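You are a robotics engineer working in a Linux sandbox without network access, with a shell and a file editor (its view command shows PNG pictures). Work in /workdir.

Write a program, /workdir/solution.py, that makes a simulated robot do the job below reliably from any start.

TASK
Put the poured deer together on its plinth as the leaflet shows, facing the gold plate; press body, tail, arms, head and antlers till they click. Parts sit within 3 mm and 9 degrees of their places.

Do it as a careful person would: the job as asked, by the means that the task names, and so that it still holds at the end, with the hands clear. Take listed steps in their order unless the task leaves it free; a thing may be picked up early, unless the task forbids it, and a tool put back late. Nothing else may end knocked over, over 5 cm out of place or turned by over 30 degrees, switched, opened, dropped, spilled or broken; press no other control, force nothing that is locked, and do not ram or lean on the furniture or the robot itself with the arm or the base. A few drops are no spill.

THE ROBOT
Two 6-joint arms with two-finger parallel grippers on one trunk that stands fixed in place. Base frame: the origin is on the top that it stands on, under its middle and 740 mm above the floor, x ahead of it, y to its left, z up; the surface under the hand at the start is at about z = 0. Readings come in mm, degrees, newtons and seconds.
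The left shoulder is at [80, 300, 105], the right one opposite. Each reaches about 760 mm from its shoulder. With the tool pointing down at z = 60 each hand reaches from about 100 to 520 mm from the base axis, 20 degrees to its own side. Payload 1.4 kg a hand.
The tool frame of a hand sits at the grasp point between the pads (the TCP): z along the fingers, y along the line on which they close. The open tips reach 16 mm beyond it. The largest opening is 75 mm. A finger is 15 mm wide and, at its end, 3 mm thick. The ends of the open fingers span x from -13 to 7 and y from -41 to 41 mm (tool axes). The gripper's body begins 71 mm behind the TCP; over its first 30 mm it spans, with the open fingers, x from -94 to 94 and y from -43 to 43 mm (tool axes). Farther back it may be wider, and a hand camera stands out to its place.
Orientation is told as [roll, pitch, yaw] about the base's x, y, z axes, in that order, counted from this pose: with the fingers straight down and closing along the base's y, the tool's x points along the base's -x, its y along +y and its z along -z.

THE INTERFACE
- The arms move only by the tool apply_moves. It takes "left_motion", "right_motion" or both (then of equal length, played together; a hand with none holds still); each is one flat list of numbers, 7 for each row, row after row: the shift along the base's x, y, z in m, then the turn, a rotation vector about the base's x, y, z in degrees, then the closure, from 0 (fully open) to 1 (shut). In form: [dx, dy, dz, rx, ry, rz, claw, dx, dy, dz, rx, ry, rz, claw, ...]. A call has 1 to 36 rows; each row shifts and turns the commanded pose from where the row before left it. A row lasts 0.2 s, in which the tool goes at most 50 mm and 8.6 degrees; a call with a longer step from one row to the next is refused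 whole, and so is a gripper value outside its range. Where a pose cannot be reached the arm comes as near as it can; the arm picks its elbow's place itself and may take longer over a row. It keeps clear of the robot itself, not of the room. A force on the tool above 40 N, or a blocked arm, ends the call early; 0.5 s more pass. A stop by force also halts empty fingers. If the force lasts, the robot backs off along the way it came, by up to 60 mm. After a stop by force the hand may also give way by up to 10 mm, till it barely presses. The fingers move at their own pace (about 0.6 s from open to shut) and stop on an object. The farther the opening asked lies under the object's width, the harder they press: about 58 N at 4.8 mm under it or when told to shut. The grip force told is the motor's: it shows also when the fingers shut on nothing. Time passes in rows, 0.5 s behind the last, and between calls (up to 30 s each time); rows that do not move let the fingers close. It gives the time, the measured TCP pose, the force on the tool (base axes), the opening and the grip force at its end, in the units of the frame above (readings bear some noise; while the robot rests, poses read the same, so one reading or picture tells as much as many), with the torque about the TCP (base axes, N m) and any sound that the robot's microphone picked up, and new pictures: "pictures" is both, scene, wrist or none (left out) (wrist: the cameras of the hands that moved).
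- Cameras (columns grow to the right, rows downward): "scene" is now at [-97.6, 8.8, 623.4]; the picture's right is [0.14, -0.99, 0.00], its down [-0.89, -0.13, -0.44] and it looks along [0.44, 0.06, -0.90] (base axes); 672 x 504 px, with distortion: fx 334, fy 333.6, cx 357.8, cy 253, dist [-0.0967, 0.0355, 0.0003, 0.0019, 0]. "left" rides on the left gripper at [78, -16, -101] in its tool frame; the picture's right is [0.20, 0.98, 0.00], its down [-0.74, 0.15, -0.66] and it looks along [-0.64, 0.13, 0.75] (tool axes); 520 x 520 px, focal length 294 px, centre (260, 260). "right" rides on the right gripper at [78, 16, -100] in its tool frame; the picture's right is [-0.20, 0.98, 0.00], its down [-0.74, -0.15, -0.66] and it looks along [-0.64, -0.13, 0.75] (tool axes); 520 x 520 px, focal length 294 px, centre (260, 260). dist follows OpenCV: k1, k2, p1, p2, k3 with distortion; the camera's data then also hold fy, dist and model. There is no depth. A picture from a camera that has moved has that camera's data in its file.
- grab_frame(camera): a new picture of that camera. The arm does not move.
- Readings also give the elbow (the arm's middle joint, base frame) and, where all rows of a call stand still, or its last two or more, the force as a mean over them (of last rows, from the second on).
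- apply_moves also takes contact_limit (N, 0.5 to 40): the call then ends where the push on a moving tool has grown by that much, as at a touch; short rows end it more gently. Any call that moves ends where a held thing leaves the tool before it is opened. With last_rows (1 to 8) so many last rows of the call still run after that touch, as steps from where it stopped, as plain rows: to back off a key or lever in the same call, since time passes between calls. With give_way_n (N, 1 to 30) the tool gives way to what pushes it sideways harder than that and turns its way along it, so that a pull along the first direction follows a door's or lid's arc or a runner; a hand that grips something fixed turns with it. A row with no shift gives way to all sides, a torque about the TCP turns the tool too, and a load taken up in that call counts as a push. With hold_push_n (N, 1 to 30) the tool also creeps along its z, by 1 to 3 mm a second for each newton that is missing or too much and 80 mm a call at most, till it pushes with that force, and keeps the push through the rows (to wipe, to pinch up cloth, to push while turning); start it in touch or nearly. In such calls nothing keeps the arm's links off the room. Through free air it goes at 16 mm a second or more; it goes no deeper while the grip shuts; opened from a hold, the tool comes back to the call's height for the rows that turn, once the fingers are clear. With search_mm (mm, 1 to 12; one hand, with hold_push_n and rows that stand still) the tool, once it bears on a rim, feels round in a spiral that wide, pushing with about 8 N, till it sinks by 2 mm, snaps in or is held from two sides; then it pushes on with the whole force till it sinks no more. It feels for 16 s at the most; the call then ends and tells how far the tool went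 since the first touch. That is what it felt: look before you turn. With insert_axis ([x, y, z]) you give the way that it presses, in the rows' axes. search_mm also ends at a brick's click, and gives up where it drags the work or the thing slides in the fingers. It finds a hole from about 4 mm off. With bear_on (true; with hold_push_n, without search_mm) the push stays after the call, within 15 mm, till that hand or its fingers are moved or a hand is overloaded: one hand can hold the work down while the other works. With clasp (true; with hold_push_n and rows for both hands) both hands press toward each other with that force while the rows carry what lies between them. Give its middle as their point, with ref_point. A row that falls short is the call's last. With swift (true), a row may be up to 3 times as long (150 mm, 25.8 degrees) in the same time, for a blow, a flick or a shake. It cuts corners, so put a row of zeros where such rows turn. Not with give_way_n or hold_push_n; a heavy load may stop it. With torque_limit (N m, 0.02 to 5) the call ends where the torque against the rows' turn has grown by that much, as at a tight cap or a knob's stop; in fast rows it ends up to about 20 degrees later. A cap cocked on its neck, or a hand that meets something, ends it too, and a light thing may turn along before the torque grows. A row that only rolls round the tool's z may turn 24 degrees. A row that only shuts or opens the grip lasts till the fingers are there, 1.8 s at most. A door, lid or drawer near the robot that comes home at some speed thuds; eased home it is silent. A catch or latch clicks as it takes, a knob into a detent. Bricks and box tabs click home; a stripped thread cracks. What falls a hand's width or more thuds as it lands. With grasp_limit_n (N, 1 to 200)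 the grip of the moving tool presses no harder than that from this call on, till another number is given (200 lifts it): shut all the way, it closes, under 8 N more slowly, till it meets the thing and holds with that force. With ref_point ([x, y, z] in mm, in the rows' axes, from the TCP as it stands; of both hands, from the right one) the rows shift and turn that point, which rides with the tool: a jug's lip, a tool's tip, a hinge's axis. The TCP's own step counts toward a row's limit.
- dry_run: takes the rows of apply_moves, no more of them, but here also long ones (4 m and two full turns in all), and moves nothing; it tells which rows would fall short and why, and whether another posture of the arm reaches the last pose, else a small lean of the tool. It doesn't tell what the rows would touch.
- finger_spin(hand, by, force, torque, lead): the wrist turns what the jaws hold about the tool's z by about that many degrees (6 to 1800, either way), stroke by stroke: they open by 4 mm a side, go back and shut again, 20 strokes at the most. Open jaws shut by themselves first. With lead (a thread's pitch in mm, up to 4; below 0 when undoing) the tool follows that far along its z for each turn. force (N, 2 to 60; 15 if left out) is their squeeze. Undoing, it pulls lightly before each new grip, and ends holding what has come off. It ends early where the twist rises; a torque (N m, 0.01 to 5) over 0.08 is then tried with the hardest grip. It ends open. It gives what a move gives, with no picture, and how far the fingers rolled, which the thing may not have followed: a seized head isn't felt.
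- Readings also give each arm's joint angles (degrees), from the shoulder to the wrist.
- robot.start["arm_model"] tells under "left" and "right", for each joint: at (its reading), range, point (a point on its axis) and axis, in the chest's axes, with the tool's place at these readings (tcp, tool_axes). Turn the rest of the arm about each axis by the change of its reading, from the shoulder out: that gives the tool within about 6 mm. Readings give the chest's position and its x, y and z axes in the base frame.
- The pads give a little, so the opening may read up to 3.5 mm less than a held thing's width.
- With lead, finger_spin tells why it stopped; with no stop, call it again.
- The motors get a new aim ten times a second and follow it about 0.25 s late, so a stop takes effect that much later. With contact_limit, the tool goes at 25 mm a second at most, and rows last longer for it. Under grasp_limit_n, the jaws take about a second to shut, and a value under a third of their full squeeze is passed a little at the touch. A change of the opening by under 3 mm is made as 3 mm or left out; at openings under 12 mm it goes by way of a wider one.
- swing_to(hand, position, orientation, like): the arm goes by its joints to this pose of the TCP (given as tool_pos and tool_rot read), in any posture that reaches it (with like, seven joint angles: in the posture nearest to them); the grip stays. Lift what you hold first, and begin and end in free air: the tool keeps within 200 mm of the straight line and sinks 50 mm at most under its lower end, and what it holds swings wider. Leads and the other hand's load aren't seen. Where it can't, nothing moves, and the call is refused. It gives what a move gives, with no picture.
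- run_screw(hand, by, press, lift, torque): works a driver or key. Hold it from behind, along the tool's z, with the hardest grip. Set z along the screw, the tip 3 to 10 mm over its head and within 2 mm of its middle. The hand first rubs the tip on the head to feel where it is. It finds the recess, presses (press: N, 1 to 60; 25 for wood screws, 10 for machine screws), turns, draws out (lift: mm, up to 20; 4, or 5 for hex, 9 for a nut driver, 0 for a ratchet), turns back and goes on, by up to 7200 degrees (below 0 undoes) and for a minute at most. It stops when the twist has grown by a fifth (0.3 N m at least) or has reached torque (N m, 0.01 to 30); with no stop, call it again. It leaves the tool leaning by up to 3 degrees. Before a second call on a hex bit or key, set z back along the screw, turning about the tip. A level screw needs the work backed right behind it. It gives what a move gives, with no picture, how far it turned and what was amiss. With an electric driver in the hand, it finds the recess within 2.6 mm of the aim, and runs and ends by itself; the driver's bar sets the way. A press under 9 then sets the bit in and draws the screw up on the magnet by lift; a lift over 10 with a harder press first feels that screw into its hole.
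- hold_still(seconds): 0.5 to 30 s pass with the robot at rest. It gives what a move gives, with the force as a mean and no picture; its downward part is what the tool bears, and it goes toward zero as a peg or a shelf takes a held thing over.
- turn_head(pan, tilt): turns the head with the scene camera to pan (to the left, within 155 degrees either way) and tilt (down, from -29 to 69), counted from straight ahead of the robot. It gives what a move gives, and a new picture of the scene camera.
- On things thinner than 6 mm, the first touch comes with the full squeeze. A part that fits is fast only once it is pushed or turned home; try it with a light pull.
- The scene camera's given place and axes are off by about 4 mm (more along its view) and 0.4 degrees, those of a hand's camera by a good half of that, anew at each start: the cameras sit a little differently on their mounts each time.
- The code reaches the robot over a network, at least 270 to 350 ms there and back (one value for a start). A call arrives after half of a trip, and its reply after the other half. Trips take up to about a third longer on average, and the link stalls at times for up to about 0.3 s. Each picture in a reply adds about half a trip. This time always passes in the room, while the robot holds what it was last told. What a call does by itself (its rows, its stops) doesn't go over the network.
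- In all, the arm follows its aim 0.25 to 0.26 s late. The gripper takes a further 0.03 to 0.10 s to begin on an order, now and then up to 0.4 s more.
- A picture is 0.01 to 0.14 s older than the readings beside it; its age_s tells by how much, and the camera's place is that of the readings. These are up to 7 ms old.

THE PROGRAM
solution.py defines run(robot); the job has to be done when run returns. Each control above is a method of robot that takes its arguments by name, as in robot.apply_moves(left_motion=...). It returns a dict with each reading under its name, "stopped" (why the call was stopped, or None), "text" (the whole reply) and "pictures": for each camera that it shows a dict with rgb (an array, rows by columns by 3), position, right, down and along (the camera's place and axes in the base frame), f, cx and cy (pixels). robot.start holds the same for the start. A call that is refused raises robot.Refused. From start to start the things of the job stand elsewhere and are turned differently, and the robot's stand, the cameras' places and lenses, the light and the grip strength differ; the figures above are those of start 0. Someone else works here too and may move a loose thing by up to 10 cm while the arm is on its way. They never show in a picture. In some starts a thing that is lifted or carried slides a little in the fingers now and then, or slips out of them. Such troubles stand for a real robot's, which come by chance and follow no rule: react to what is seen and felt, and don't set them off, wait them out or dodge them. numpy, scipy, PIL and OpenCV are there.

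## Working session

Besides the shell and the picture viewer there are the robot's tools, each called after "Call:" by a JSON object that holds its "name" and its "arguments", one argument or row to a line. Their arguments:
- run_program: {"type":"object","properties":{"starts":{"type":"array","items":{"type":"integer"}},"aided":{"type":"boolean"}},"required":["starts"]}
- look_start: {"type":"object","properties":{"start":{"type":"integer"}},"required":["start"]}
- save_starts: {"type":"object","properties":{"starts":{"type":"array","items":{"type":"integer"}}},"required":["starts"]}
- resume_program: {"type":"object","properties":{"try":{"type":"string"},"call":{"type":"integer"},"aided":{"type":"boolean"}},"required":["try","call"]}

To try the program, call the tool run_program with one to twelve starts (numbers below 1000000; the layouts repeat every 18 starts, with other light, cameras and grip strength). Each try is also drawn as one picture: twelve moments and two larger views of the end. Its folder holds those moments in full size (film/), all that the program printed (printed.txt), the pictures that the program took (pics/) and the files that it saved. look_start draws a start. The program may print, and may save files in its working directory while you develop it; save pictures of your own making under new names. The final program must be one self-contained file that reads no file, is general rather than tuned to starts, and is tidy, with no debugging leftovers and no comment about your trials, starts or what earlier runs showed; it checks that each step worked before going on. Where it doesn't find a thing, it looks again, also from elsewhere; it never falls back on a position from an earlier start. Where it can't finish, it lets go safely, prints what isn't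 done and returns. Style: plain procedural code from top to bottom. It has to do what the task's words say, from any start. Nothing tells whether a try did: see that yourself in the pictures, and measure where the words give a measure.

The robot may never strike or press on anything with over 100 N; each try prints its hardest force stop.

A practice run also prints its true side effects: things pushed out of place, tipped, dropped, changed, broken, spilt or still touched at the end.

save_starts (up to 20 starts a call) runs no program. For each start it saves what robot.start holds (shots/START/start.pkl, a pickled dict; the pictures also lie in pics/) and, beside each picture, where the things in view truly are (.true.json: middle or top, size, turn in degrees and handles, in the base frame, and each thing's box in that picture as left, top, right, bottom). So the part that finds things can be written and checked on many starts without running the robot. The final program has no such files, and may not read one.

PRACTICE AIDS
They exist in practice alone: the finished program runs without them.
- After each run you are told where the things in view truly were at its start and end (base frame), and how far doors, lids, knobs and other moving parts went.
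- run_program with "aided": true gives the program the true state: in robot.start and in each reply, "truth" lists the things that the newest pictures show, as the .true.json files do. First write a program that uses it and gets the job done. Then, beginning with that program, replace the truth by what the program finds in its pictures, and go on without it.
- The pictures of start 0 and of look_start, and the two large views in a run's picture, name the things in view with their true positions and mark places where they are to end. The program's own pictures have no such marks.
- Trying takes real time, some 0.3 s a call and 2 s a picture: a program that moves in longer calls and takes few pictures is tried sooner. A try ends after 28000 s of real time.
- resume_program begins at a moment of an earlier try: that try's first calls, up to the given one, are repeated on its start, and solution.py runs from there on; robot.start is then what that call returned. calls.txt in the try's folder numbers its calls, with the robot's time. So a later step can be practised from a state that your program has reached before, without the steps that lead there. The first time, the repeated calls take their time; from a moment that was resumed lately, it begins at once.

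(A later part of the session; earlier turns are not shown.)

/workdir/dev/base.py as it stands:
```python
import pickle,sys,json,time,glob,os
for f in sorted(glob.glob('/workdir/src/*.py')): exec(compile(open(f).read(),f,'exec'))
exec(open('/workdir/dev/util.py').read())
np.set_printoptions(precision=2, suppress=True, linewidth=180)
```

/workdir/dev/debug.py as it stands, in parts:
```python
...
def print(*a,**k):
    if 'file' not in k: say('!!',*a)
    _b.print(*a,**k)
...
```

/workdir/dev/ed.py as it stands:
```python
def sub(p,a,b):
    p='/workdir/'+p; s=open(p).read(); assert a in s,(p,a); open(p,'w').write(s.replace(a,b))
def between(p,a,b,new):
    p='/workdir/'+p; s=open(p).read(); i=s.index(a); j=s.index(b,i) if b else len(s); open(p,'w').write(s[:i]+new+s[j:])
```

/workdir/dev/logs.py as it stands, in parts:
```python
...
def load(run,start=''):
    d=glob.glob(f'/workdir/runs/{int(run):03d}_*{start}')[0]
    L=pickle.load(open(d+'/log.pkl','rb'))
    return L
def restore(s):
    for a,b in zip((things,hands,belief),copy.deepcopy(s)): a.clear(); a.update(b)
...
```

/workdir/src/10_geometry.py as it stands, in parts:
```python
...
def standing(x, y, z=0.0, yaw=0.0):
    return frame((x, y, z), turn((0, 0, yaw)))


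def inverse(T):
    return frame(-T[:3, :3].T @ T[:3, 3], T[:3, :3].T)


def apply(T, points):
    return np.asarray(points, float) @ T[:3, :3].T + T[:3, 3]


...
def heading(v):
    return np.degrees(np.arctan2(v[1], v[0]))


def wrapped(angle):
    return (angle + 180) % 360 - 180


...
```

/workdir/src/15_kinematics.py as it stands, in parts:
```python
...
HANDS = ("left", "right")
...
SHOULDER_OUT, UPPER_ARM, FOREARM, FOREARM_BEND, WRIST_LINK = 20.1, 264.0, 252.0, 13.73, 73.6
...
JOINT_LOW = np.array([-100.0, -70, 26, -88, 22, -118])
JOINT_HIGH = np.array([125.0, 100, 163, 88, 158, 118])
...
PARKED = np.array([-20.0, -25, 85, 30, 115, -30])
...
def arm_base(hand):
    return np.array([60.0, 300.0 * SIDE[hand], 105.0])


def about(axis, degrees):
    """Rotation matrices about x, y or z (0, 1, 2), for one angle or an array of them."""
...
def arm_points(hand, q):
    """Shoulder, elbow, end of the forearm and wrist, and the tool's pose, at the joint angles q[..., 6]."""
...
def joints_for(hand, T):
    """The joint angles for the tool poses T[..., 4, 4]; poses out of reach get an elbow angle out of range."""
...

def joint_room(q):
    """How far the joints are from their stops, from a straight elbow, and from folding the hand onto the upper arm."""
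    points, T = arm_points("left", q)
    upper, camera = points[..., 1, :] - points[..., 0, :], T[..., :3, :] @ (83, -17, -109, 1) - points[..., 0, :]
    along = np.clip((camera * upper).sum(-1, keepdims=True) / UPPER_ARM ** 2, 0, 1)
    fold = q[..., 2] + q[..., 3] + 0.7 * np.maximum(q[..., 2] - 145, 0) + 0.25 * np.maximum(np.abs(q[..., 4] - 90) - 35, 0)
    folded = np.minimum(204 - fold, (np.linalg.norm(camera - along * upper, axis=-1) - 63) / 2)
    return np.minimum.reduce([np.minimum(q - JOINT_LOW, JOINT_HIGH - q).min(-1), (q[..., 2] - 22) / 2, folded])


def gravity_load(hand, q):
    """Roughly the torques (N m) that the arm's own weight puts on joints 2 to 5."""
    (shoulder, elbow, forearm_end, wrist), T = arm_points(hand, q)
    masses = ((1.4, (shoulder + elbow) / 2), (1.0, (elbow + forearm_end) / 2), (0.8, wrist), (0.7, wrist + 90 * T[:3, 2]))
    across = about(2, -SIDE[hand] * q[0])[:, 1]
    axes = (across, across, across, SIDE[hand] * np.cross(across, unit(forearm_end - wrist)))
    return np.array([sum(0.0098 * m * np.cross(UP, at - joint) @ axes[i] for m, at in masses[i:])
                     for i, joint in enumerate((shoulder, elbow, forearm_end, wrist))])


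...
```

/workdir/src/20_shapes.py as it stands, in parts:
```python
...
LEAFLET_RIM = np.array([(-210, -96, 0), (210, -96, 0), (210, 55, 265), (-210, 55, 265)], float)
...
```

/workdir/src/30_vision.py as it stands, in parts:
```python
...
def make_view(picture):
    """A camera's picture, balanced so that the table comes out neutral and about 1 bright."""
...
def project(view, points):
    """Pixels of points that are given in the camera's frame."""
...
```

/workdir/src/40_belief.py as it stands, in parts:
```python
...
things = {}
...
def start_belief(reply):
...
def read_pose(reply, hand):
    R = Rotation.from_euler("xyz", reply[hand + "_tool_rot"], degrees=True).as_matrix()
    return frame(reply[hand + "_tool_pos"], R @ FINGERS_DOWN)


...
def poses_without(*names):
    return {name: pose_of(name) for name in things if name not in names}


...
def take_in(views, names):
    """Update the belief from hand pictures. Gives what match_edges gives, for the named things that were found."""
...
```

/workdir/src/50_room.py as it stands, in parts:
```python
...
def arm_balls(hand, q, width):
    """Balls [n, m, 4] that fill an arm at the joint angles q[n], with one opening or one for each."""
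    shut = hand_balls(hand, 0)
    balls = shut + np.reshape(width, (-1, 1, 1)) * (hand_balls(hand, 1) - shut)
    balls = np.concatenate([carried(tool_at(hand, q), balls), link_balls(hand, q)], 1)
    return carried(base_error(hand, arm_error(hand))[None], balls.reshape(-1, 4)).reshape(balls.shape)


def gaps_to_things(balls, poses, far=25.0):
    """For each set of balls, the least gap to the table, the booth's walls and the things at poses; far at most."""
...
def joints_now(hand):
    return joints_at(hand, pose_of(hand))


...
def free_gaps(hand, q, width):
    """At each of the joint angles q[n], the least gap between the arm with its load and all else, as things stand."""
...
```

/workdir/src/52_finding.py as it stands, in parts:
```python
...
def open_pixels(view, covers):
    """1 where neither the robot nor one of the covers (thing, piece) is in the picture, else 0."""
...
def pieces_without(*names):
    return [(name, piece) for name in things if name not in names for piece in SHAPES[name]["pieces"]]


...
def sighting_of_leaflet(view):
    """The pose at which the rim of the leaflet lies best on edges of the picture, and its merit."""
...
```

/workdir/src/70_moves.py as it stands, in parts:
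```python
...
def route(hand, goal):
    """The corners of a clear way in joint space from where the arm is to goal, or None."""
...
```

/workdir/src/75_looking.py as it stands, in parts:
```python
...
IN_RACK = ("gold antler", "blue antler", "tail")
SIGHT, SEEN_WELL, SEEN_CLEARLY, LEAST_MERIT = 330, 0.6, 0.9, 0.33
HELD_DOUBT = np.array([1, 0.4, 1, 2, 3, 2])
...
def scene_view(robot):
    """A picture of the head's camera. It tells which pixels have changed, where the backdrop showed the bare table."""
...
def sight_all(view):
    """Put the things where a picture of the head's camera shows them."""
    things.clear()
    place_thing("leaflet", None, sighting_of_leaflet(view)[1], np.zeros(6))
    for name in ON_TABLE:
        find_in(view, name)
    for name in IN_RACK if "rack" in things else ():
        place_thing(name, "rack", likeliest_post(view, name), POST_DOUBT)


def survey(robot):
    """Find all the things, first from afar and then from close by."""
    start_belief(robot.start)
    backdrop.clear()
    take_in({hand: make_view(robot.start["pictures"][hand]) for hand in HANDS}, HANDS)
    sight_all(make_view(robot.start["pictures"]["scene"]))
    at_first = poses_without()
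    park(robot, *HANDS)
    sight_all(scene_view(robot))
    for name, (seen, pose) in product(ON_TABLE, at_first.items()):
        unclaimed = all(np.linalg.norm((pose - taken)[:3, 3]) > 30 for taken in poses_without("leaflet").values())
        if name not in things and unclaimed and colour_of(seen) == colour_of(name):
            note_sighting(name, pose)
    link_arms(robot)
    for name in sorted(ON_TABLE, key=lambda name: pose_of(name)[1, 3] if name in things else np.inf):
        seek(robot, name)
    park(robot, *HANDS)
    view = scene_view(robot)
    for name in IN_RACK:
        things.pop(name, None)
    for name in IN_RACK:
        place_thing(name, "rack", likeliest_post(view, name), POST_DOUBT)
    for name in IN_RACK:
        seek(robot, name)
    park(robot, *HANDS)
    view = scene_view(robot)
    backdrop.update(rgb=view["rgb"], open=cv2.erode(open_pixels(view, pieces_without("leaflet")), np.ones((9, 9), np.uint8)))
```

```bash
cd /workdir && export OMP_NUM_THREADS=1 OPENBLAS_NUM_THREADS=1 && cat runs/039_start257/out.txt | cut -c1-200; awk '/plan second leg/{f=1} f' runs/039_start246/out.txt | cut -c1-250 | head -40; ls runs/039_start257 runs/039_start257/pics
```

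```text
[1] !! Stopping: no clear way for the left arm.
[3] !! The hands could not be cleared: there is no room for the left arm.
[3] !! Not done: first leg, second leg, body, tail, orange arm, green arm, collar, head, gold antler, blue antler.
[3] real time 97 cpu 18 MB 235
[96] plan second leg right to plinth 0.2 pad [ 0.  0. 23.] tilt 0 0 4s
[100] look r right:92 sele:100 orar:100 plin:100
[102] look r right:91 sele:99 orar:100
[106] look r orar:100 right:84 sele:100 body:81
[112] grip second leg [-0.3 -0.2 -0.6  0.1  0.2 -0. ] 29.8 28.8
[114] look r orar:82 sele:98
[114] plan second leg right to plinth 0.0 pad [ 0.  0. 22.] tilt 0 0 3s
[116] look r plin:98 sele:93 grar:97 file:100
[118] look r plin:96 sele:92 grar:100
[119]   ~ left hand out of reach, approached as far as the arm can: row 12 (row 12: the arm can't take that pose from this posture; short by 8.0 mm and 2.0 degrees)
[120] !! second leg: the left arm can't go on
[123]   ~ left hand out of reach, approached as far as the arm can: row 14 (row 14: joint 4 at its end (1 is at the shoulder); short by 5.0 mm and 1.0 degrees)
[124] !! second leg: the left arm can't go on
[127]   ~ left hand out of reach, approached as far as the arm can: row 4 (row 4: joint 4 at its end (1 is at the shoulder); short by 4.0 mm and 1.0 degrees)
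[128] !! second leg: the left arm can't go on
[131]   ~ left hand out of reach, approached as far as the arm can: row 4 (row 4: joint 4 at its end (1 is at the shoulder); short by 8.0 mm and 2.0 degrees)
[132] !! second leg: the left arm can't go on
[135]   ~ left hand out of reach, approached as far as the arm can: row 4 (row 4: joint 4 at its end (1 is at the shoulder); short by 7.0 mm and 2.0 degrees)
[136] !! second leg: the left arm can't go on
[139]   ~ left hand out of reach, approached as far as the arm can: row 4 (row 4: joint 4 at its end (1 is at the shoulder); short by 10.0 mm and 3.0 degrees)
[140] !! second leg: the left arm can't go on
[143]   ~ left hand out of reach, approached as far as the arm can: row 4 (row 4: joint 4 at its end (1 is at the shoulder); short by 12.0 mm and 4.0 degrees)
[144] !! second leg: the left arm can't go on
[147]   ~ left hand out of reach, approached as far as the arm can: row 4 (row 4: joint 4 at its end (1 is at the shoulder); short by 13.0 mm and 4.0 degrees)
[148] !! second leg: the left arm can't go on
[151]   ~ left hand out of reach, approached as far as the arm can: row 4 (row 4: joint 4 at its end (1 is at the shoulder); short by 16.0 mm and 5.0 degrees)
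[152] !! second leg: the left arm can't go on
[155]   ~ left hand out of reach, approached as far as the arm can: row 4 (row 4: joint 4 at its end (1 is at the shoulder); short by 19.0 mm and 6.0 degrees)
[156] !! second leg: the left arm can't go on
[156] !! Stopping: the second leg could not be brought home.
[159]   ~ left hand out of reach, approached as far as the arm can: row 4 (row 4: joint 4 at its end (1 is at the shoulder); short by 19.0 mm and 6.0 degrees)
[160] !! The hands could not be cleared: the left arm can't go on.
[160] !! Not done: second leg, body, tail, orange arm, green arm, collar, head, gold antler, blue antler.
[160] real time 634 cpu 100 MB 286
runs/039_start257:
calls.txt
film
film.png
log.pkl
moves.pkl
out.txt
pics
printed.txt
scenes.pkl
solution.py

runs/039_start257/pics:
000_left.json
000_left.png
000_right.json
000_right.png
000_scene.json
000_scene.png
```

```bash
cd /workdir && export OMP_NUM_THREADS=1 OPENBLAS_NUM_THREADS=1 && python - <<'E'
exec(open('/workdir/dev/logs.py').read())
S=pickle.load(open('runs/039_start257/scenes.pkl','rb'))
for c,s,p in S:
    restore(s); print(c,{n:(p[:3,3].round(0).tolist(),round(heading(p[:3,0]))) for n,p in poses_without().items()})
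E
```

```text
Traceback (most recent call last):
  File "<stdin>", line 3, in <module>
TypeError: 'NoneType' object is not iterable
```

```bash
cd /workdir && export OMP_NUM_THREADS=1 OPENBLAS_NUM_THREADS=1 && cat runs/039_start257/calls.txt | cut -c1-200; python - <<'E'
exec(open('/workdir/dev/logs.py').read())
M=pickle.load(open('runs/039_start246/moves.pkl','rb'))
for c,k,kw,r in M:
    if 118<=c<=132 and k=='apply_moves':
        m=np.array(kw.get('left_motion',[0]*7)).reshape(-1,7)
        print(c,len(m),(m.sum(0)[:6]*(1000,1000,1000,1,1,1)).round(0),'q',np.round(r['left_joint angles'],0),'model',joints_for('left',read_pose(r,'left')).round(0),r['left_tool_pos'],r['left_force'])
E
```

```text
1 16.2 s apply_moves
2 22.2 s apply_moves
3 23.7 s apply_moves
118 1 [0 0 0 0 0 0] q [-21. -25.   0.  84.  31. 112. -30.] model [-21. -25.  84.  31. 112. -30.] [316.4, 488.8, 485.6] [0.3, -0.2, 0.8]
119 36 [-232. -375. -328.   33.   45. -143.] q [-17. -64.   0. 113.  34.  98. -33.] model [172. -40. 115. 202.  74. 146.] [204.6, 391.4, 420.6] [-0.3, 0.9, -0.1]
120 4 [-53.  33.  35.  -3. -10.  18.] q [-19. -64.   0. 109.  32. 114. -31.] model [161. -35. 112. 208.  67. 149.] [155.0, 423.9, 452.9] [0.5, -0.5, 0.0]
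121 3 [0. 0. 0. 0. 0. 0.] q [-19. -64.   0. 109.  32. 114. -31.] model [161. -35. 112. 208.  67. 150.] [154.9, 424.0, 453.0] [-0.3, 1.3, -1.0]
122 1 [0 0 0 0 0 0] q [-19. -64.   0. 109.  32. 114. -31.] model [161. -35. 112. 208.  67. 149.] [154.8, 424.0, 453.0] [0.0, 0.8, 0.1]
123 36 [ 104. -201. -164.  -75.   43.   36.] q [-68. -60.   0. 101.  88. 101. -80.] model [112. -32. 104. 159.  79. 100.] [21.3, 402.7, 311.7] [0.9, -0.9, -0.8]
124 4 [ 35.  31.  35.  11. -17.  -4.] q [-55. -61.   0. 103.  73. 104. -66.] model [126. -33. 106. 173.  76. 114.] [56.3, 431.7, 346.5] [-0.5, -1.2, 2.0]
125 3 [0. 0. 0. 0. 0. 0.] q [-55. -61.   0. 103.  73. 104. -66.] model [125. -33. 106. 173.  76. 114.] [56.0, 431.7, 346.5] [0.1, 0.0, -0.5]
126 1 [0 0 0 0 0 0] q [-55. -61.   0. 103.  73. 104. -66.] model [125. -33. 106. 173.  76. 114.] [56.0, 431.7, 346.5] [-0.1, 0.3, -0.2]
127 36 [262.  57. 137. -31. -52.  52.] q [-68. -60.   0. 101.  88. 101. -80.] model [112. -33. 105. 159.  79. 100.] [20.8, 402.0, 309.4] [-0.1, 0.4, -1.1]
128 4 [ 35.  30.  37.  11. -17.  -4.] q [-58. -61.   0. 102.  73. 101. -67.] model [122. -33. 105. 173.  79. 113.] [57.9, 431.4, 346.9] [0.5, 0.5, -1.0]
129 3 [0. 0. 0. 0. 0. 0.] q [-58. -61.   0. 102.  73. 101. -67.] model [122. -33. 105. 173.  79. 113.] [57.8, 431.3, 346.9] [1.1, 0.2, -0.2]
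130 1 [0 0 0 0 0 0] q [-58. -61.   0. 102.  73. 101. -67.] model [122. -33. 105. 173.  79. 113.] [57.8, 431.3, 346.8] [0.5, -0.4, 0.2]
131 35 [260.  57. 136. -29. -53.  49.] q [-73. -60.   0. 101.  88.  97. -82.] model [107. -32. 104. 160.  83.  98.] [24.8, 400.7, 311.8] [0.6, 0.0, -0.1]
132 4 [ 33.  31.  35.  11. -16.  -4.] q [-58. -61.   0. 103.  73. 101. -67.] model [123. -33. 106. 172.  79. 113.] [57.7, 430.0, 344.3] [-0.2, -0.3, 1.7]
```

View /workdir/runs/039_start257/pics/000_scene.png

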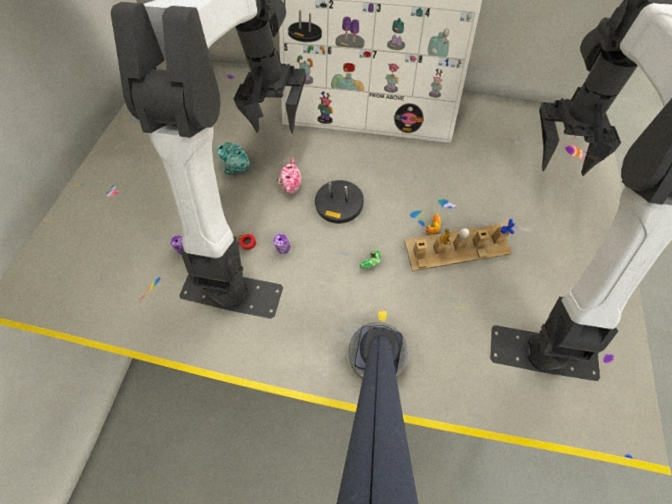

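View /workdir/runs/039_start246/film.png

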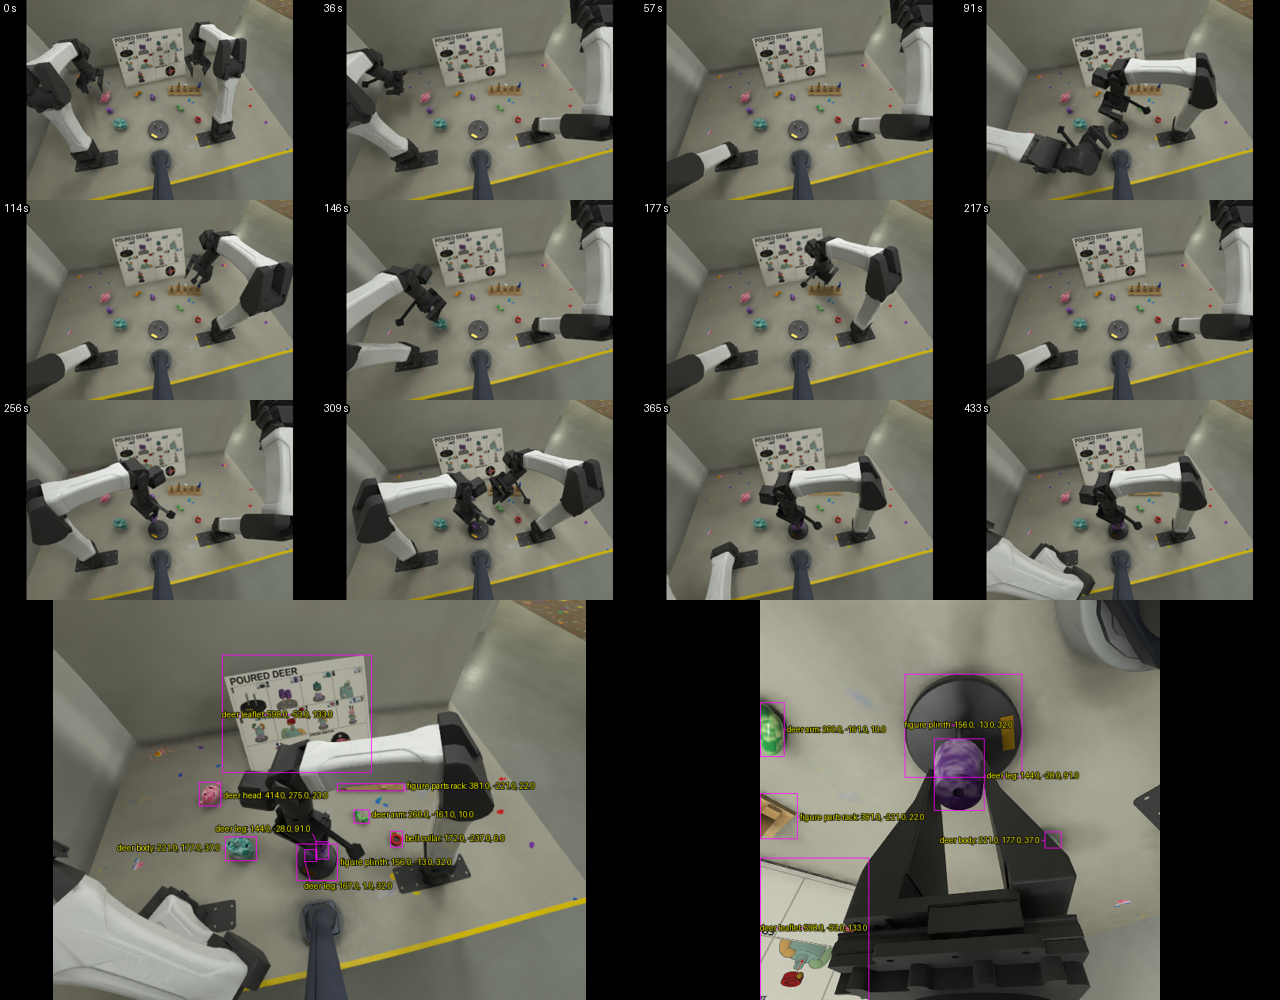

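Call:
{"name": "save_starts", "arguments": {
  "starts": [257]
}}

```text
shots/257: start.pkl, pics/000_scene.true.json, pics/000_right.true.json, pics/000_left.true.json
```

```bash
cd /workdir && export OMP_NUM_THREADS=1 OPENBLAS_NUM_THREADS=1 && python - <<'E'
exec(open('/workdir/dev/logs.py').read())
st=pickle.load(open('/workdir/shots/257/start.pkl','rb'))
start_belief(st)
take_in({hand: make_view(st["pictures"][hand]) for hand in HANDS}, HANDS)
v=make_view(st["pictures"]["scene"])
sight_all(v)
print({n:(p[:3,3].round(0).tolist(),round(heading(p[:3,0]))) for n,p in poses_without().items()})
print(sighting_of_leaflet(v)[0]); things.clear(); print(sighting_of_leaflet(v)[0]); sight_all(v)
for h in HANDS:
    q=joints_now(h); print(h,q.round(0),free_gaps(h,np.array([q,PARKED]),75),route(h,PARKED) is not None,{n:round(gaps_to_things(arm_balls(h,np.array([q]),75),{n:p})[0]) for n,p in poses_without().items()})
M=pickle.load(open('runs/039_start257/moves.pkl','rb'))
for c,k,kw,r in M: print(c,list(kw),r['left_tool_pos'],r['right_tool_pos'])
E
```

```text
{'leaflet': ([402.0, 134.0, 0.0], -87), 'rack': ([246.0, -131.0, 0.0], -71), 'plinth': ([306.0, 134.0, -0.0], -94), 'body': ([368.0, 400.0, 0.0], 79), 'first leg': ([176.0, 223.0, 0.0], 0), 'second leg': ([133.0, 432.0, 0.0], 0), 'collar': ([171.0, 299.0, -0.0], 161), 'orange arm': ([268.0, -67.0, 11.0], -67), 'green arm': ([193.0, 34.0, 11.0], -165), 'gold antler': ([233.0, -92.0, 44.0], -161), 'blue antler': ([274.0, -211.0, 44.0], -161), 'tail': ([246.0, -131.0, 44.0], -71)}
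0.5614058
0.5756525
left [ 0. 26. 78. 78. 90.  0.] [-43.84  25.  ] False {'leaflet': -39, 'rack': 25, 'plinth': 25, 'body': 25, 'first leg': 25, 'second leg': 25, 'collar': 25, 'orange arm': 25, 'green arm': 25, 'gold antler': 25, 'blue antler': 25, 'tail': 25}
right [ 0. 27. 74. 82. 90.  0.] [25. 25.] True {'leaflet': 25, 'rack': 25, 'plinth': 25, 'body': 25, 'first leg': 25, 'second leg': 25, 'collar': 25, 'orange arm': 25, 'green arm': 25, 'gold antler': 25, 'blue antler': 25, 'tail': 25}
1 ['right_motion'] [397.0, 296.9, 105.2] [317.0, -487.8, 482.9]
2 ['left_motion'] [397.0, 296.9, 105.2] [317.1, -487.7, 483.0]
3 ['right_motion'] [397.0, 296.9, 105.2] [317.1, -487.7, 483.0]
```

Call:
{"name": "save_starts", "arguments": {
  "starts": [1000,1001,1002,1003,1004,1005,1006,1007,1008,1009,1010,1011,1012,1013,1014,1015,1016,1017,1018,1019]
}}

```text
shots/1000: start.pkl, pics/000_scene.true.json, pics/000_right.true.json, pics/000_left.true.json
shots/1001: start.pkl, pics/000_scene.true.json, pics/000_right.true.json, pics/000_left.true.json
shots/1002: start.pkl, pics/000_scene.true.json, pics/000_right.true.json, pics/000_left.true.json
shots/1003: start.pkl, pics/000_scene.true.json, pics/000_right.true.json, pics/000_left.true.json
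shots/1004: start.pkl, pics/000_scene.true.json, pics/000_right.true.json, pics/000_left.true.json
shots/1005: start.pkl, pics/000_scene.true.json, pics/000_right.true.json, pics/000_left.true.json
shots/1006: start.pkl, pics/000_scene.true.json, pics/000_right.true.json, pics/000_left.true.json
shots/1007: start.pkl, pics/000_scene.true.json, pics/000_right.true.json, pics/000_left.true.json
shots/1008: start.pkl, pics/000_scene.true.json, pics/000_right.true.json, pics/000_left.true.json
shots/1009: start.pkl, pics/000_scene.true.json, pics/000_right.true.json, pics/000_left.true.json
shots/1010: start.pkl, pics/000_scene.true.json, pics/000_right.true.json, pics/000_left.true.json
shots/1011: start.pkl, pics/000_scene.true.json, pics/000_right.true.json, pics/000_left.true.json
shots/1012: start.pkl, pics/000_scene.true.json, pics/000_right.true.json, pics/000_left.true.json
shots/1013: start.pkl, pics/000_scene.true.json, pics/000_right.true.json, pics/000_left.true.json
shots/1014: start.pkl, pics/000_scene.true.json, pics/000_right.true.json, pics/000_left.true.json
shots/1015: start.pkl, pics/000_scene.true.json, pics/000_right.true.json, pics/000_left.true.json
shots/1016: start.pkl, pics/000_scene.true.json, pics/000_right.true.json, pics/000_left.true.json
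shots/1017: start.pkl, pics/000_scene.true.json, pics/000_right.true.json, pics/000_left.true.json
shots/1018: start.pkl, pics/000_scene.true.json, pics/000_right.true.json, pics/000_left.true.json
shots/1019: start.pkl, pics/000_scene.true.json, pics/000_right.true.json, pics/000_left.true.json
```

Call:
{"name": "save_starts", "arguments": {
  "starts": [1020,1021,1022,1023,1024,1025,1026,1027,1028,1029,1030,1031,1032,1033,1034,1035,1036,1037,1038,1039]
}}

```text
shots/1020: start.pkl, pics/000_scene.true.json, pics/000_right.true.json, pics/000_left.true.json
shots/1021: start.pkl, pics/000_scene.true.json, pics/000_right.true.json, pics/000_left.true.json
shots/1022: start.pkl, pics/000_scene.true.json, pics/000_right.true.json, pics/000_left.true.json
shots/1023: start.pkl, pics/000_scene.true.json, pics/000_right.true.json, pics/000_left.true.json
shots/1024: start.pkl, pics/000_scene.true.json, pics/000_right.true.json, pics/000_left.true.json
shots/1025: start.pkl, pics/000_scene.true.json, pics/000_right.true.json, pics/000_left.true.json
shots/1026: start.pkl, pics/000_scene.true.json, pics/000_right.true.json, pics/000_left.true.json
shots/1027: start.pkl, pics/000_scene.true.json, pics/000_right.true.json, pics/000_left.true.json
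shots/1028: start.pkl, pics/000_scene.true.json, pics/000_right.true.json, pics/000_left.true.json
shots/1029: start.pkl, pics/000_scene.true.json, pics/000_right.true.json, pics/000_left.true.json
shots/1030: start.pkl, pics/000_scene.true.json, pics/000_right.true.json, pics/000_left.true.json
shots/1031: start.pkl, pics/000_scene.true.json, pics/000_right.true.json, pics/000_left.true.json
shots/1032: start.pkl, pics/000_scene.true.json, pics/000_right.true.json, pics/000_left.true.json
shots/1033: start.pkl, pics/000_scene.true.json, pics/000_right.true.json, pics/000_left.true.json
shots/1034: start.pkl, pics/000_scene.true.json, pics/000_right.true.json, pics/000_left.true.json
shots/1035: start.pkl, pics/000_scene.true.json, pics/000_right.true.json, pics/000_left.true.json
shots/1036: start.pkl, pics/000_scene.true.json, pics/000_right.true.json, pics/000_left.true.json
shots/1037: start.pkl, pics/000_scene.true.json, pics/000_right.true.json, pics/000_left.true.json
shots/1038: start.pkl, pics/000_scene.true.json, pics/000_right.true.json, pics/000_left.true.json
shots/1039: start.pkl, pics/000_scene.true.json, pics/000_right.true.json, pics/000_left.true.json
```

Call:
{"name": "save_starts", "arguments": {
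  "starts": [1040,1041,1042,1043,1044,1045,1046,1047,1048,1049,1050,1051,1052,1053,1054,1055,1056,1057,1058,1059]
}}

```text
shots/1040: start.pkl, pics/000_scene.true.json, pics/000_right.true.json, pics/000_left.true.json
shots/1041: start.pkl, pics/000_scene.true.json, pics/000_right.true.json, pics/000_left.true.json
shots/1042: start.pkl, pics/000_scene.true.json, pics/000_right.true.json, pics/000_left.true.json
shots/1043: start.pkl, pics/000_scene.true.json, pics/000_right.true.json, pics/000_left.true.json
shots/1044: start.pkl, pics/000_scene.true.json, pics/000_right.true.json, pics/000_left.true.json
shots/1045: start.pkl, pics/000_scene.true.json, pics/000_right.true.json, pics/000_left.true.json
shots/1046: start.pkl, pics/000_scene.true.json, pics/000_right.true.json, pics/000_left.true.json
shots/1047: start.pkl, pics/000_scene.true.json, pics/000_right.true.json, pics/000_left.true.json
shots/1048: start.pkl, pics/000_scene.true.json, pics/000_right.true.json, pics/000_left.true.json
shots/1049: start.pkl, pics/000_scene.true.json, pics/000_right.true.json, pics/000_left.true.json
shots/1050: start.pkl, pics/000_scene.true.json, pics/000_right.true.json, pics/000_left.true.json
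shots/1051: start.pkl, pics/000_scene.true.json, pics/000_right.true.json, pics/000_left.true.json
shots/1052: start.pkl, pics/000_scene.true.json, pics/000_right.true.json, pics/000_left.true.json
shots/1053: start.pkl, pics/000_scene.true.json, pics/000_right.true.json, pics/000_left.true.json
shots/1054: start.pkl, pics/000_scene.true.json, pics/000_right.true.json, pics/000_left.true.json
shots/1055: start.pkl, pics/000_scene.true.json, pics/000_right.true.json, pics/000_left.true.json
shots/1056: start.pkl, pics/000_scene.true.json, pics/000_right.true.json, pics/000_left.true.json
shots/1057: start.pkl, pics/000_scene.true.json, pics/000_right.true.json, pics/000_left.true.json
shots/1058: start.pkl, pics/000_scene.true.json, pics/000_right.true.json, pics/000_left.true.json
shots/1059: start.pkl, pics/000_scene.true.json, pics/000_right.true.json, pics/000_left.true.json
```

Call:
{"name": "save_starts", "arguments": {
  "starts": [1060,1061,1062,1063,1064,1065,1066,1067,1068,1069,1070,1071,1072,1073,1074,1075,1076,1077,1078,1079]
}}

```text
shots/1060: start.pkl, pics/000_scene.true.json, pics/000_right.true.json, pics/000_left.true.json
shots/1061: start.pkl, pics/000_scene.true.json, pics/000_right.true.json, pics/000_left.true.json
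shots/1062: start.pkl, pics/000_scene.true.json, pics/000_right.true.json, pics/000_left.true.json
shots/1063: start.pkl, pics/000_scene.true.json, pics/000_right.true.json, pics/000_left.true.json
shots/1064: start.pkl, pics/000_scene.true.json, pics/000_right.true.json, pics/000_left.true.json
shots/1065: start.pkl, pics/000_scene.true.json, pics/000_right.true.json, pics/000_left.true.json
shots/1066: start.pkl, pics/000_scene.true.json, pics/000_right.true.json, pics/000_left.true.json
shots/1067: start.pkl, pics/000_scene.true.json, pics/000_right.true.json, pics/000_left.true.json
shots/1068: start.pkl, pics/000_scene.true.json, pics/000_right.true.json, pics/000_left.true.json
shots/1069: start.pkl, pics/000_scene.true.json, pics/000_right.true.json, pics/000_left.true.json
shots/1070: start.pkl, pics/000_scene.true.json, pics/000_right.true.json, pics/000_left.true.json
shots/1071: start.pkl, pics/000_scene.true.json, pics/000_right.true.json, pics/000_left.true.json
shots/1072: start.pkl, pics/000_scene.true.json, pics/000_right.true.json, pics/000_left.true.json
shots/1073: start.pkl, pics/000_scene.true.json, pics/000_right.true.json, pics/000_left.true.json
shots/1074: start.pkl, pics/000_scene.true.json, pics/000_right.true.json, pics/000_left.true.json
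shots/1075: start.pkl, pics/000_scene.true.json, pics/000_right.true.json, pics/000_left.true.json
shots/1076: start.pkl, pics/000_scene.true.json, pics/000_right.true.json, pics/000_left.true.json
shots/1077: start.pkl, pics/000_scene.true.json, pics/000_right.true.json, pics/000_left.true.json
shots/1078: start.pkl, pics/000_scene.true.json, pics/000_right.true.json, pics/000_left.true.json
shots/1079: start.pkl, pics/000_scene.true.json, pics/000_right.true.json, pics/000_left.true.json
```

```bash
cd /workdir && export OMP_NUM_THREADS=1 OPENBLAS_NUM_THREADS=1 && cat dev/base.py | head -30; python -c "
import json; d=json.load(open('shots/1000/pics/000_scene.true.json')); print(type(d)); print([x for x in (d if isinstance(d,list) else d.get('things',d)) if 'leaflet' in str(x)])"
cat > dev/t39.py <<'E'
exec(open('/workdir/dev/logs.py').read())
import json,os
if len(sys.argv)>2: exec(open(sys.argv[2]).read())
starts=[*range(18),257,*range(1000,1080)][int(sys.argv[1])::2]
for s in starts:
    st=pickle.load(open(f'/workdir/shots/{s}/start.pkl','rb'))
    start_belief(st); v=make_view(st["pictures"]["scene"])
    t=[x for x in json.load(open(f'/workdir/shots/{s}/pics/000_scene.true.json')) if 'leaflet' in x['name']]
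    m,T=sighting_of_leaflet(v)
    e=T[:2,3]-t[0]['centre'][:2]
    top=project(v,apply(inverse(v['pose']),apply(standing(*t[0]['centre'][:2],0,t[0]['yaw']),LEAFLET_RIM)))
    print(s,'%.2f'%m,e.round(0),round(wrapped(heading(T[:3,0])-t[0]['yaw'])),'BAD'*int(np.abs(e).max()>25),'top',top[2:,1].round(0),st['head pan, tilt'] if 'head pan, tilt' in st else '',flush=True)
E
python dev/t39.py 0 > /tmp/a.txt & python dev/t39.py 1 > /tmp/b.txt; wait; cat /tmp/a.txt /tmp/b.txt | sort -k2 -n | head -30; grep -c . /tmp/a.txt /tmp/b.txt; grep BAD /tmp/a.txt /tmp/b.txt
```

```text
import pickle,sys,json,time,glob,os
for f in sorted(glob.glob('/workdir/src/*.py')): exec(compile(open(f).read(),f,'exec'))
exec(open('/workdir/dev/util.py').read())
np.set_printoptions(precision=2, suppress=True, linewidth=180)
<class 'dict'>
[{'name': 'deer leaflet', 'centre': [576.0, 33.0, 133.0], 'size': [420.0, 193.0, 265.0], 'yaw': -96.0, 'tilt': 0, 'foot_top_z': [0.0, 265.0], 'box': [273, 67, 472, 220]}]
/tmp/a.txt:0
/tmp/b.txt:0Traceback (most recent call last):
  File "/workdir/dev/t39.py", line 8, in <module>
    t=[x for x in json.load(open(f'/workdir/shots/{s}/pics/000_scene.true.json')) if 'leaflet' in x['name']]
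                                                                                                  ~^^^^^^^^
TypeError: string indices must be integers, not 'str'
Traceback (most recent call last):
  File "/workdir/dev/t39.py", line 8, in <module>
    t=[x for x in json.load(open(f'/workdir/shots/{s}/pics/000_scene.true.json')) if 'leaflet' in x['name']]
                                                                                                  ~^^^^^^^^
TypeError: string indices must be integers, not 'str'
```

```bash
cd /workdir && export OMP_NUM_THREADS=1 OPENBLAS_NUM_THREADS=1 && sed -i "s/000_scene.true.json')) if/000_scene.true.json'))['things'] if/" dev/t39.py
python dev/t39.py 0 > /tmp/a.txt & python dev/t39.py 1 > /tmp/b.txt; wait; cat /tmp/a.txt /tmp/b.txt | sort -k2 -n | head -30; grep -c . /tmp/a.txt /tmp/b.txt; grep BAD /tmp/a.txt /tmp/b.txt
```

```text
1025 0.57 [-219.  -79.] -32 BAD top [-15. -31.] [13.7, 60.3]
257 0.58 [-207.   10.] 1 BAD top [ -2. -18.] [11.1, 64.4]
1049 0.59 [-207.   18.] 1 BAD top [-34. -55.] [11.9, 65.0]
1079 0.59 [-239. -133.] -16 BAD top [  2. -17.] [15.4, 59.5]
11 0.59 [-24.   5.] 2  top [103.  67.] [27.4, 55.2]
1055 0.60 [-8.  1.] 1  top [30.  7.] [14.0, 58.1]
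1073 0.60 [-6. -1.] 2  top [43. 10.] [20.2, 56.3]
1004 0.61 [-216.  -82.] -10 BAD top [-13. -36.] [13.3, 65.4]
1019 0.62 [-18.  -9.] 0  top [56. 46.] [7.2, 54.9]
1001 0.63 [-24.  -5.] -2  top [30. 13.] [11.1, 60.4]
1023 0.63 [-249.  109.] 29 BAD top [-7. -6.] [-3.6, 67.3]
1037 0.63 [-10.  -5.] 2  top [71. 42.] [18.9, 53.5]
1003 0.68 [-10.  -2.] 0  top [128. 132.] [-4.5, 50.0]
1013 0.68 [-11.  -4.] 4  top [ 26. -13.] [20.9, 61.2]
1075 0.68 [-16.  -4.] 0  top [35. 25.] [3.7, 58.8]
1021 0.69 [-6.  2.] 1  top [101. 114.] [-9.7, 54.9]
1057 0.69 [ 6. -8.] 0  top [60. 45.] [7.2, 57.3]
1067 0.69 [ 3. -6.] 6  top [32. -5.] [21.1, 62.9]
13 0.69 [-16.   2.] -2  top [45. 41.] [0.7, 60.2]
1039 0.70 [-12.  -2.] 0  top [15.  3.] [4.2, 58.3]
1062 0.70 [-7.  5.] 1  top [13. 29.] [4.8, 58.4]
1008 0.72 [ 1. -3.] 1  top [131. 146.] [1.8, 48.9]
1026 0.72 [9. 3.] 1  top [106. 109.] [10.0, 51.6]
1044 0.72 [15. -1.] 0  top [23. 38.] [4.1, 64.0]
0 0.74 [-25.   3.] 0  top [ 1. 10.] [8.0, 63.6]
1031 0.74 [-15.  -8.] 4  top [93. 53.] [26.0, 59.7]
1069 0.74 [-10.   2.] 0  top [  2. -17.] [14.4, 61.8]
5 0.74 [-15.   4.] 2  top [48. 10.] [23.1, 64.7]
1017 0.75 [-12.  -1.] 1  top [-8. 14.] [-12.7, 63.8]
1071 0.75 [-30.  -9.] 1 BAD top [47. 46.] [-1.4, 60.1]
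/tmp/a.txt:50
/tmp/b.txt:49
/tmp/a.txt:257 0.58 [-207.   10.] 1 BAD top [ -2. -18.] [11.1, 64.4]
/tmp/a.txt:1023 0.63 [-249.  109.] 29 BAD top [-7. -6.] [-3.6, 67.3]
/tmp/a.txt:1025 0.57 [-219.  -79.] -32 BAD top [-15. -31.] [13.7, 60.3]
/tmp/a.txt:1049 0.59 [-207.   18.] 1 BAD top [-34. -55.] [11.9, 65.0]
/tmp/a.txt:1071 0.75 [-30.  -9.] 1 BAD top [47. 46.] [-1.4, 60.1]
/tmp/a.txt:1079 0.59 [-239. -133.] -16 BAD top [  2. -17.] [15.4, 59.5]
/tmp/b.txt:1004 0.61 [-216.  -82.] -10 BAD top [-13. -36.] [13.3, 65.4]
/tmp/b.txt:1030 0.80 [-30.   3.] 0 BAD top [80. 72.] [5.3, 53.9]
/tmp/b.txt:1046 0.90 [42.  9.] 2 BAD top [121.  94.] [7.3, 51.0]
```

```bash
cd /workdir && export OMP_NUM_THREADS=1 OPENBLAS_NUM_THREADS=1 && cat > /tmp/leaf.py <<'E'
def sighting_of_leaflet(view):
    """The pose at which the leaflet's rim lies best on edges of the picture, with print inside it and none around, and its merit."""
    grey = np.log(cv2.GaussianBlur(view["rgb"].mean(2), (0, 0), 1.0))
    edges = np.clip(np.abs(np.dstack(np.gradient(grey)[::-1])) / 0.025, 0, 1)
    shown = open_pixels(view, pieces_without("leaflet"))[..., None]
    rim = np.vstack([np.linspace(a, b, 14)[1:-1] for a, b in zip(LEAFLET_RIM, np.roll(LEAFLET_RIM, -1, 0))])
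    rings = np.array([rim.mean(0) + scale * (rim - rim.mean(0)) for scale in (1, 1.12, 0.7)])
    best, steps = np.array([600.0, 0, -90]), (np.arange(-200, 201, 6), np.arange(-480, 481, 6), np.arange(-36, 37, 2))
    for blur in (1.5, 0.5):
        strength = cv2.GaussianBlur(np.float32(shown * (edges - 0.3)), (0, 0), blur)
        spots, fits = np.array(list(product(best[0] + steps[0], best[1] + steps[1], [0]))), []
        for yaw in best[2] + steps[2]:
            points = apply(inverse(view["pose"]), spots[:, None] + rings.reshape(-1, 3) @ about(2, yaw).T)
            met = cv2.remap(strength, project(view, points).astype(np.float32), None, cv2.INTER_LINEAR).reshape(len(spots), 3, 4, -1, 2)
            merit = (met[:, :, ::2, :, 1].mean((2, 3)) + met[:, :, 1::2, :, 0].mean((2, 3))) @ (0.5, -0.5, 0.25)
            fits.append((merit.max(), np.r_[spots[merit.argmax(), :2], yaw]))
        merit, best = max(fits, key=lambda fit: fit[0])
        steps = (np.arange(-8, 9, 2), np.arange(-8, 9, 2), np.arange(-2, 2.1, 0.5))
    return merit, standing(*best[:2], 0, best[2])
E
time (python dev/t39.py 0 /tmp/leaf.py > /tmp/a.txt & python dev/t39.py 1 /tmp/leaf.py > /tmp/b.txt; wait); cat /tmp/a.txt /tmp/b.txt | sort -k2 -n | head -12; grep -c . /tmp/a.txt /tmp/b.txt; grep BAD /tmp/a.txt /tmp/b.txt
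```

```text
1049 0.42 [-7.  4.] -2  top [-34. -55.] [11.9, 65.0]
257 0.44 [-7. -8.] 0  top [ -2. -18.] [11.1, 64.4]
11 0.46 [-26.   7.] 4 BAD top [103.  67.] [27.4, 55.2]
1044 0.48 [-9.  1.] 2  top [23. 38.] [4.1, 64.0]
1055 0.49 [-6.  1.] 2  top [30.  7.] [14.0, 58.1]
1023 0.50 [147.   1.] -1 BAD top [-7. -6.] [-3.6, 67.3]
1073 0.50 [-14.  -1.] 0  top [43. 10.] [20.2, 56.3]
1001 0.51 [-26.  -1.] 0 BAD top [30. 13.] [11.1, 60.4]
1004 0.51 [-12.   6.] 0  top [-13. -36.] [13.3, 65.4]
1019 0.51 [-18.  -9.] 0  top [56. 46.] [7.2, 54.9]
1021 0.51 [-18. -14.] 0  top [101. 114.] [-9.7, 54.9]
1079 0.51 [-15.  13.] 0  top [  2. -17.] [15.4, 59.5]
/tmp/a.txt:50
/tmp/b.txt:49
/tmp/a.txt:0 0.62 [-27.   3.] 0 BAD top [ 1. 10.] [8.0, 63.6]
/tmp/a.txt:1001 0.51 [-26.  -1.] 0 BAD top [30. 13.] [11.1, 60.4]
/tmp/a.txt:1023 0.50 [147.   1.] -1 BAD top [-7. -6.] [-3.6, 67.3]
/tmp/a.txt:1071 0.69 [-34.  -9.] -1 BAD top [47. 46.] [-1.4, 60.1]
/tmp/b.txt:11 0.46 [-26.   7.] 4 BAD top [103.  67.] [27.4, 55.2]
/tmp/b.txt:1030 0.75 [-32.   3.] 0 BAD top [80. 72.] [5.3, 53.9]
real	7m4.570s
user	11m43.882s
sys	2m1.661s
```

```bash
cd /workdir && export OMP_NUM_THREADS=1 OPENBLAS_NUM_THREADS=1 && grep -n "rings = " src/52_finding.py; python - <<'E'
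exec(open('/workdir/dev/logs.py').read())
allr=[]
for d in sorted(glob.glob('runs/03[6-9]_*')):
    if not os.path.exists(d+'/moves.pkl'): continue
    M=pickle.load(open(d+'/moves.pkl','rb')); rs=[]
    for c,k,kw,r in M:
        if k!='apply_moves': continue
        for h in HANDS:
            if h+'_motion' in kw:
                q=np.array(r[h+'_joint angles'])[[0,1,3,4,5,6]]
                P=arm_points(h,q)[0]; rs.append(((P[3]-arm_base(h))@(P[0]-arm_base(h))/SHOULDER_OUT,c,h[0],r[h+'_grip_width']))
    allr+= [x[0] for x in rs]
    m=min(rs)
    if m[0]<75: print(d[5:],round(m[0]),m[1:],sum(x[0]<75 for x in rs))
print(np.percentile(allr,[0.1,0.3,1,3,10,50]))
P=arm_points('left',PARKED)[0]; print((P[3]-arm_base('left'))@(P[0]-arm_base('left'))/SHOULDER_OUT)
E
```

```text
036_start182 71 (522, 'l', 21.0) 3
036_start200 70 (617, 'l', 15.4) 3
038_start239 49 (201, 'r', 25.8) 2
039_start234 59 (234, 'r', 24.8) 2
039_start244 74 (97, 'r', 74.9) 5
039_start246 -35 (123, 'l', 36.8) 32
[-22.85  91.   135.2  158.26 170.95 324.62]
164.22531491343383
```

```bash
cd /workdir && export OMP_NUM_THREADS=1 OPENBLAS_NUM_THREADS=1 && python - <<'E'
exec(open('/workdir/dev/ed.py').read())
new='''def sighting_of_leaflet(view):
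    """The pose at which the leaflet's rim lies best on edges of the picture, with print inside it and none around it."""
    grey = np.log(cv2.GaussianBlur(view["rgb"].mean(2), (0, 0), 1.0))
    edges = np.clip(np.abs(np.dstack(np.gradient(grey)[::-1])) / 0.025, 0, 1)
    shown = open_pixels(view, pieces_without("leaflet"))[..., None]
    rim = np.vstack([np.linspace(a, b, 14)[1:-1] for a, b in zip(LEAFLET_RIM, np.roll(LEAFLET_RIM, -1, 0))])
    rings = np.vstack([rim.mean(0) + scale * (rim - rim.mean(0)) for scale in (1, 1.12, 0.7)])
    best, steps = np.array([600.0, 0, -90]), (np.arange(-200, 201, 6), np.arange(-480, 481, 6), np.arange(-36, 37, 2))
    for blur in (1.5, 0.5):
        strength = cv2.GaussianBlur(np.float32(shown * (edges - 0.3)), (0, 0), blur)
        spots, fits = np.array(list(product(best[0] + steps[0], best[1] + steps[1], [0]))), []
        for yaw in best[2] + steps[2]:
            points = apply(inverse(view["pose"]), spots[:, None] + rings @ about(2, yaw).T)
            met = cv2.remap(strength, project(view, points).astype(np.float32), None, cv2.INTER_LINEAR).reshape(len(spots), 3, 4, -1, 2)
            merit = (met[:, :, ::2, :, 1].mean((2, 3)) + met[:, :, 1::2, :, 0].mean((2, 3))) @ (1, -1, 0.5)
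            fits.append((merit.max(), np.r_[spots[merit.argmax(), :2], yaw]))
        best = max(fits, key=lambda fit: fit[0])[1]
        steps = (np.arange(-8, 9, 2), np.arange(-8, 9, 2), np.arange(-2, 2.1, 0.5))
    return standing(*best[:2], 0, best[2])
'''
between('src/52_finding.py','def sighting_of_leaflet(view):',None,new+'\n\n')
p='src/75_looking.py'
sub(p,'sighting_of_leaflet(view)[1]','sighting_of_leaflet(view)')
sub(p,'''    sight_all(make_view(robot.start["pictures"]["scene"]))
''','''    robot.turn_head(pan=0, tilt=HEAD_TILT)
    sight_all(scene_view(robot))
''')
sub(p,'SIGHT, SEEN_WELL,','HEAD_TILT = 54  # shows the whole table and the whole leaflet\nSIGHT, SEEN_WELL,')
between('src/15_kinematics.py','def joint_room(q):','\n\ndef gravity_load','''def joint_room(q):
    """How far an arm is from its stops, a straight elbow, a wrist over the shoulder, and folding the hand onto the upper arm."""
    points, T = arm_points("left", q)
    shoulder, elbow, _, wrist = np.moveaxis(points, -2, 0)
    upper, camera = elbow - shoulder, T[..., :3, :] @ (83, -17, -109, 1) - shoulder
    along = np.clip((camera * upper).sum(-1, keepdims=True) / UPPER_ARM ** 2, 0, 1)
    fold = q[..., 2] + q[..., 3] + 0.7 * np.maximum(q[..., 2] - 145, 0) + 0.25 * np.maximum(np.abs(q[..., 4] - 90) - 35, 0)
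    folded = np.minimum(204 - fold, (np.linalg.norm(camera - along * upper, axis=-1) - 63) / 2)
    out = ((wrist - shoulder) * (shoulder - arm_base("left"))).sum(-1) / SHOULDER_OUT
    return np.minimum.reduce([np.minimum(q - JOINT_LOW, JOINT_HIGH - q).min(-1), (q[..., 2] - 22) / 2, (out - 10) / 3, folded])
''')
E
tail -c 300 src/52_finding.py | cat -A | tail -5; tail -c 100 src/50_room.py | cat -A | tail -4; grep -n "sighting_of_leaflet" src/*.py dev/*.py | cut -c1-120
cat > dev/t40.py <<'E'
# margin between the true leaflet pose and the best far-off one
exec(open('/workdir/dev/logs.py').read())
src=open('/workdir/src/52_finding.py').read(); src=src[src.index('def sighting_of_leaflet'):]
src=src.replace("            fits.append(","            far=np.abs(spots[:,:2]-TRUE).max(1)>60; LOG.append((merit[far].max(),merit[~far].max()))\n            fits.append(").replace("(1.5, 0.5)","(1.5,)")
exec(src)
for s in [int(a) for a in sys.argv[1:]]:
    st=pickle.load(open(f'/workdir/shots/{s}/start.pkl','rb'))
    start_belief(st); v=make_view(st["pictures"]["scene"])
    TRUE=[x for x in json.load(open(f'/workdir/shots/{s}/pics/000_scene.true.json'))['things'] if 'leaflet' in x['name']][0]['centre'][:2]
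    LOG=[]; sighting_of_leaflet(v); print(s,np.max(LOG,0),flush=True)
E
python dev/t40.py 11 1055 1073 1001 1019 1021 1037 1003 > /tmp/a.txt & python dev/t40.py 1044 1075 1057 13 1008 1026 1031 1046 > /tmp/b.txt; wait; cat /tmp/a.txt /tmp/b.txt
```

```text
        best = max(fits, key=lambda fit: fit[0])[1]$
        steps = (np.arange(-8, 9, 2), np.arange(-8, 9, 2), np.arange(-2, 2.1, 0.5))$
    return standing(*best[:2], 0, best[2])$
$
$
     gaps_to_arm(balls, partner, joints_now(partner)[None], hands[partner]["width"], links=False)])$
src/52_finding.py:283:def sighting_of_leaflet(view):
src/75_looking.py:435:    place_thing("leaflet", None, sighting_of_leaflet(view), np.zeros(6))
dev/t39.py:9:    m,T=sighting_of_leaflet(v)
dev/tfind.py:6:        f=sightings(v,n) if n!='leaflet' else [sighting_of_leaflet(v)]
11 [0.55 0.74]
1055 [0.58 0.82]
1073 [0.63 0.83]
1001 [0.67 0.88]
1019 [0.68 0.86]
1021 [0.72 0.86]
1037 [0.67 0.86]
1003 [0.73 0.85]
1044 [0.67 0.82]
1075 [0.78 0.97]
1057 [0.81 0.97]
13 [0.8 1. ]
1008 [0.69 0.87]
1026 [0.73 0.92]
1031 [0.82 1.08]
1046 [0.9  1.17]
```

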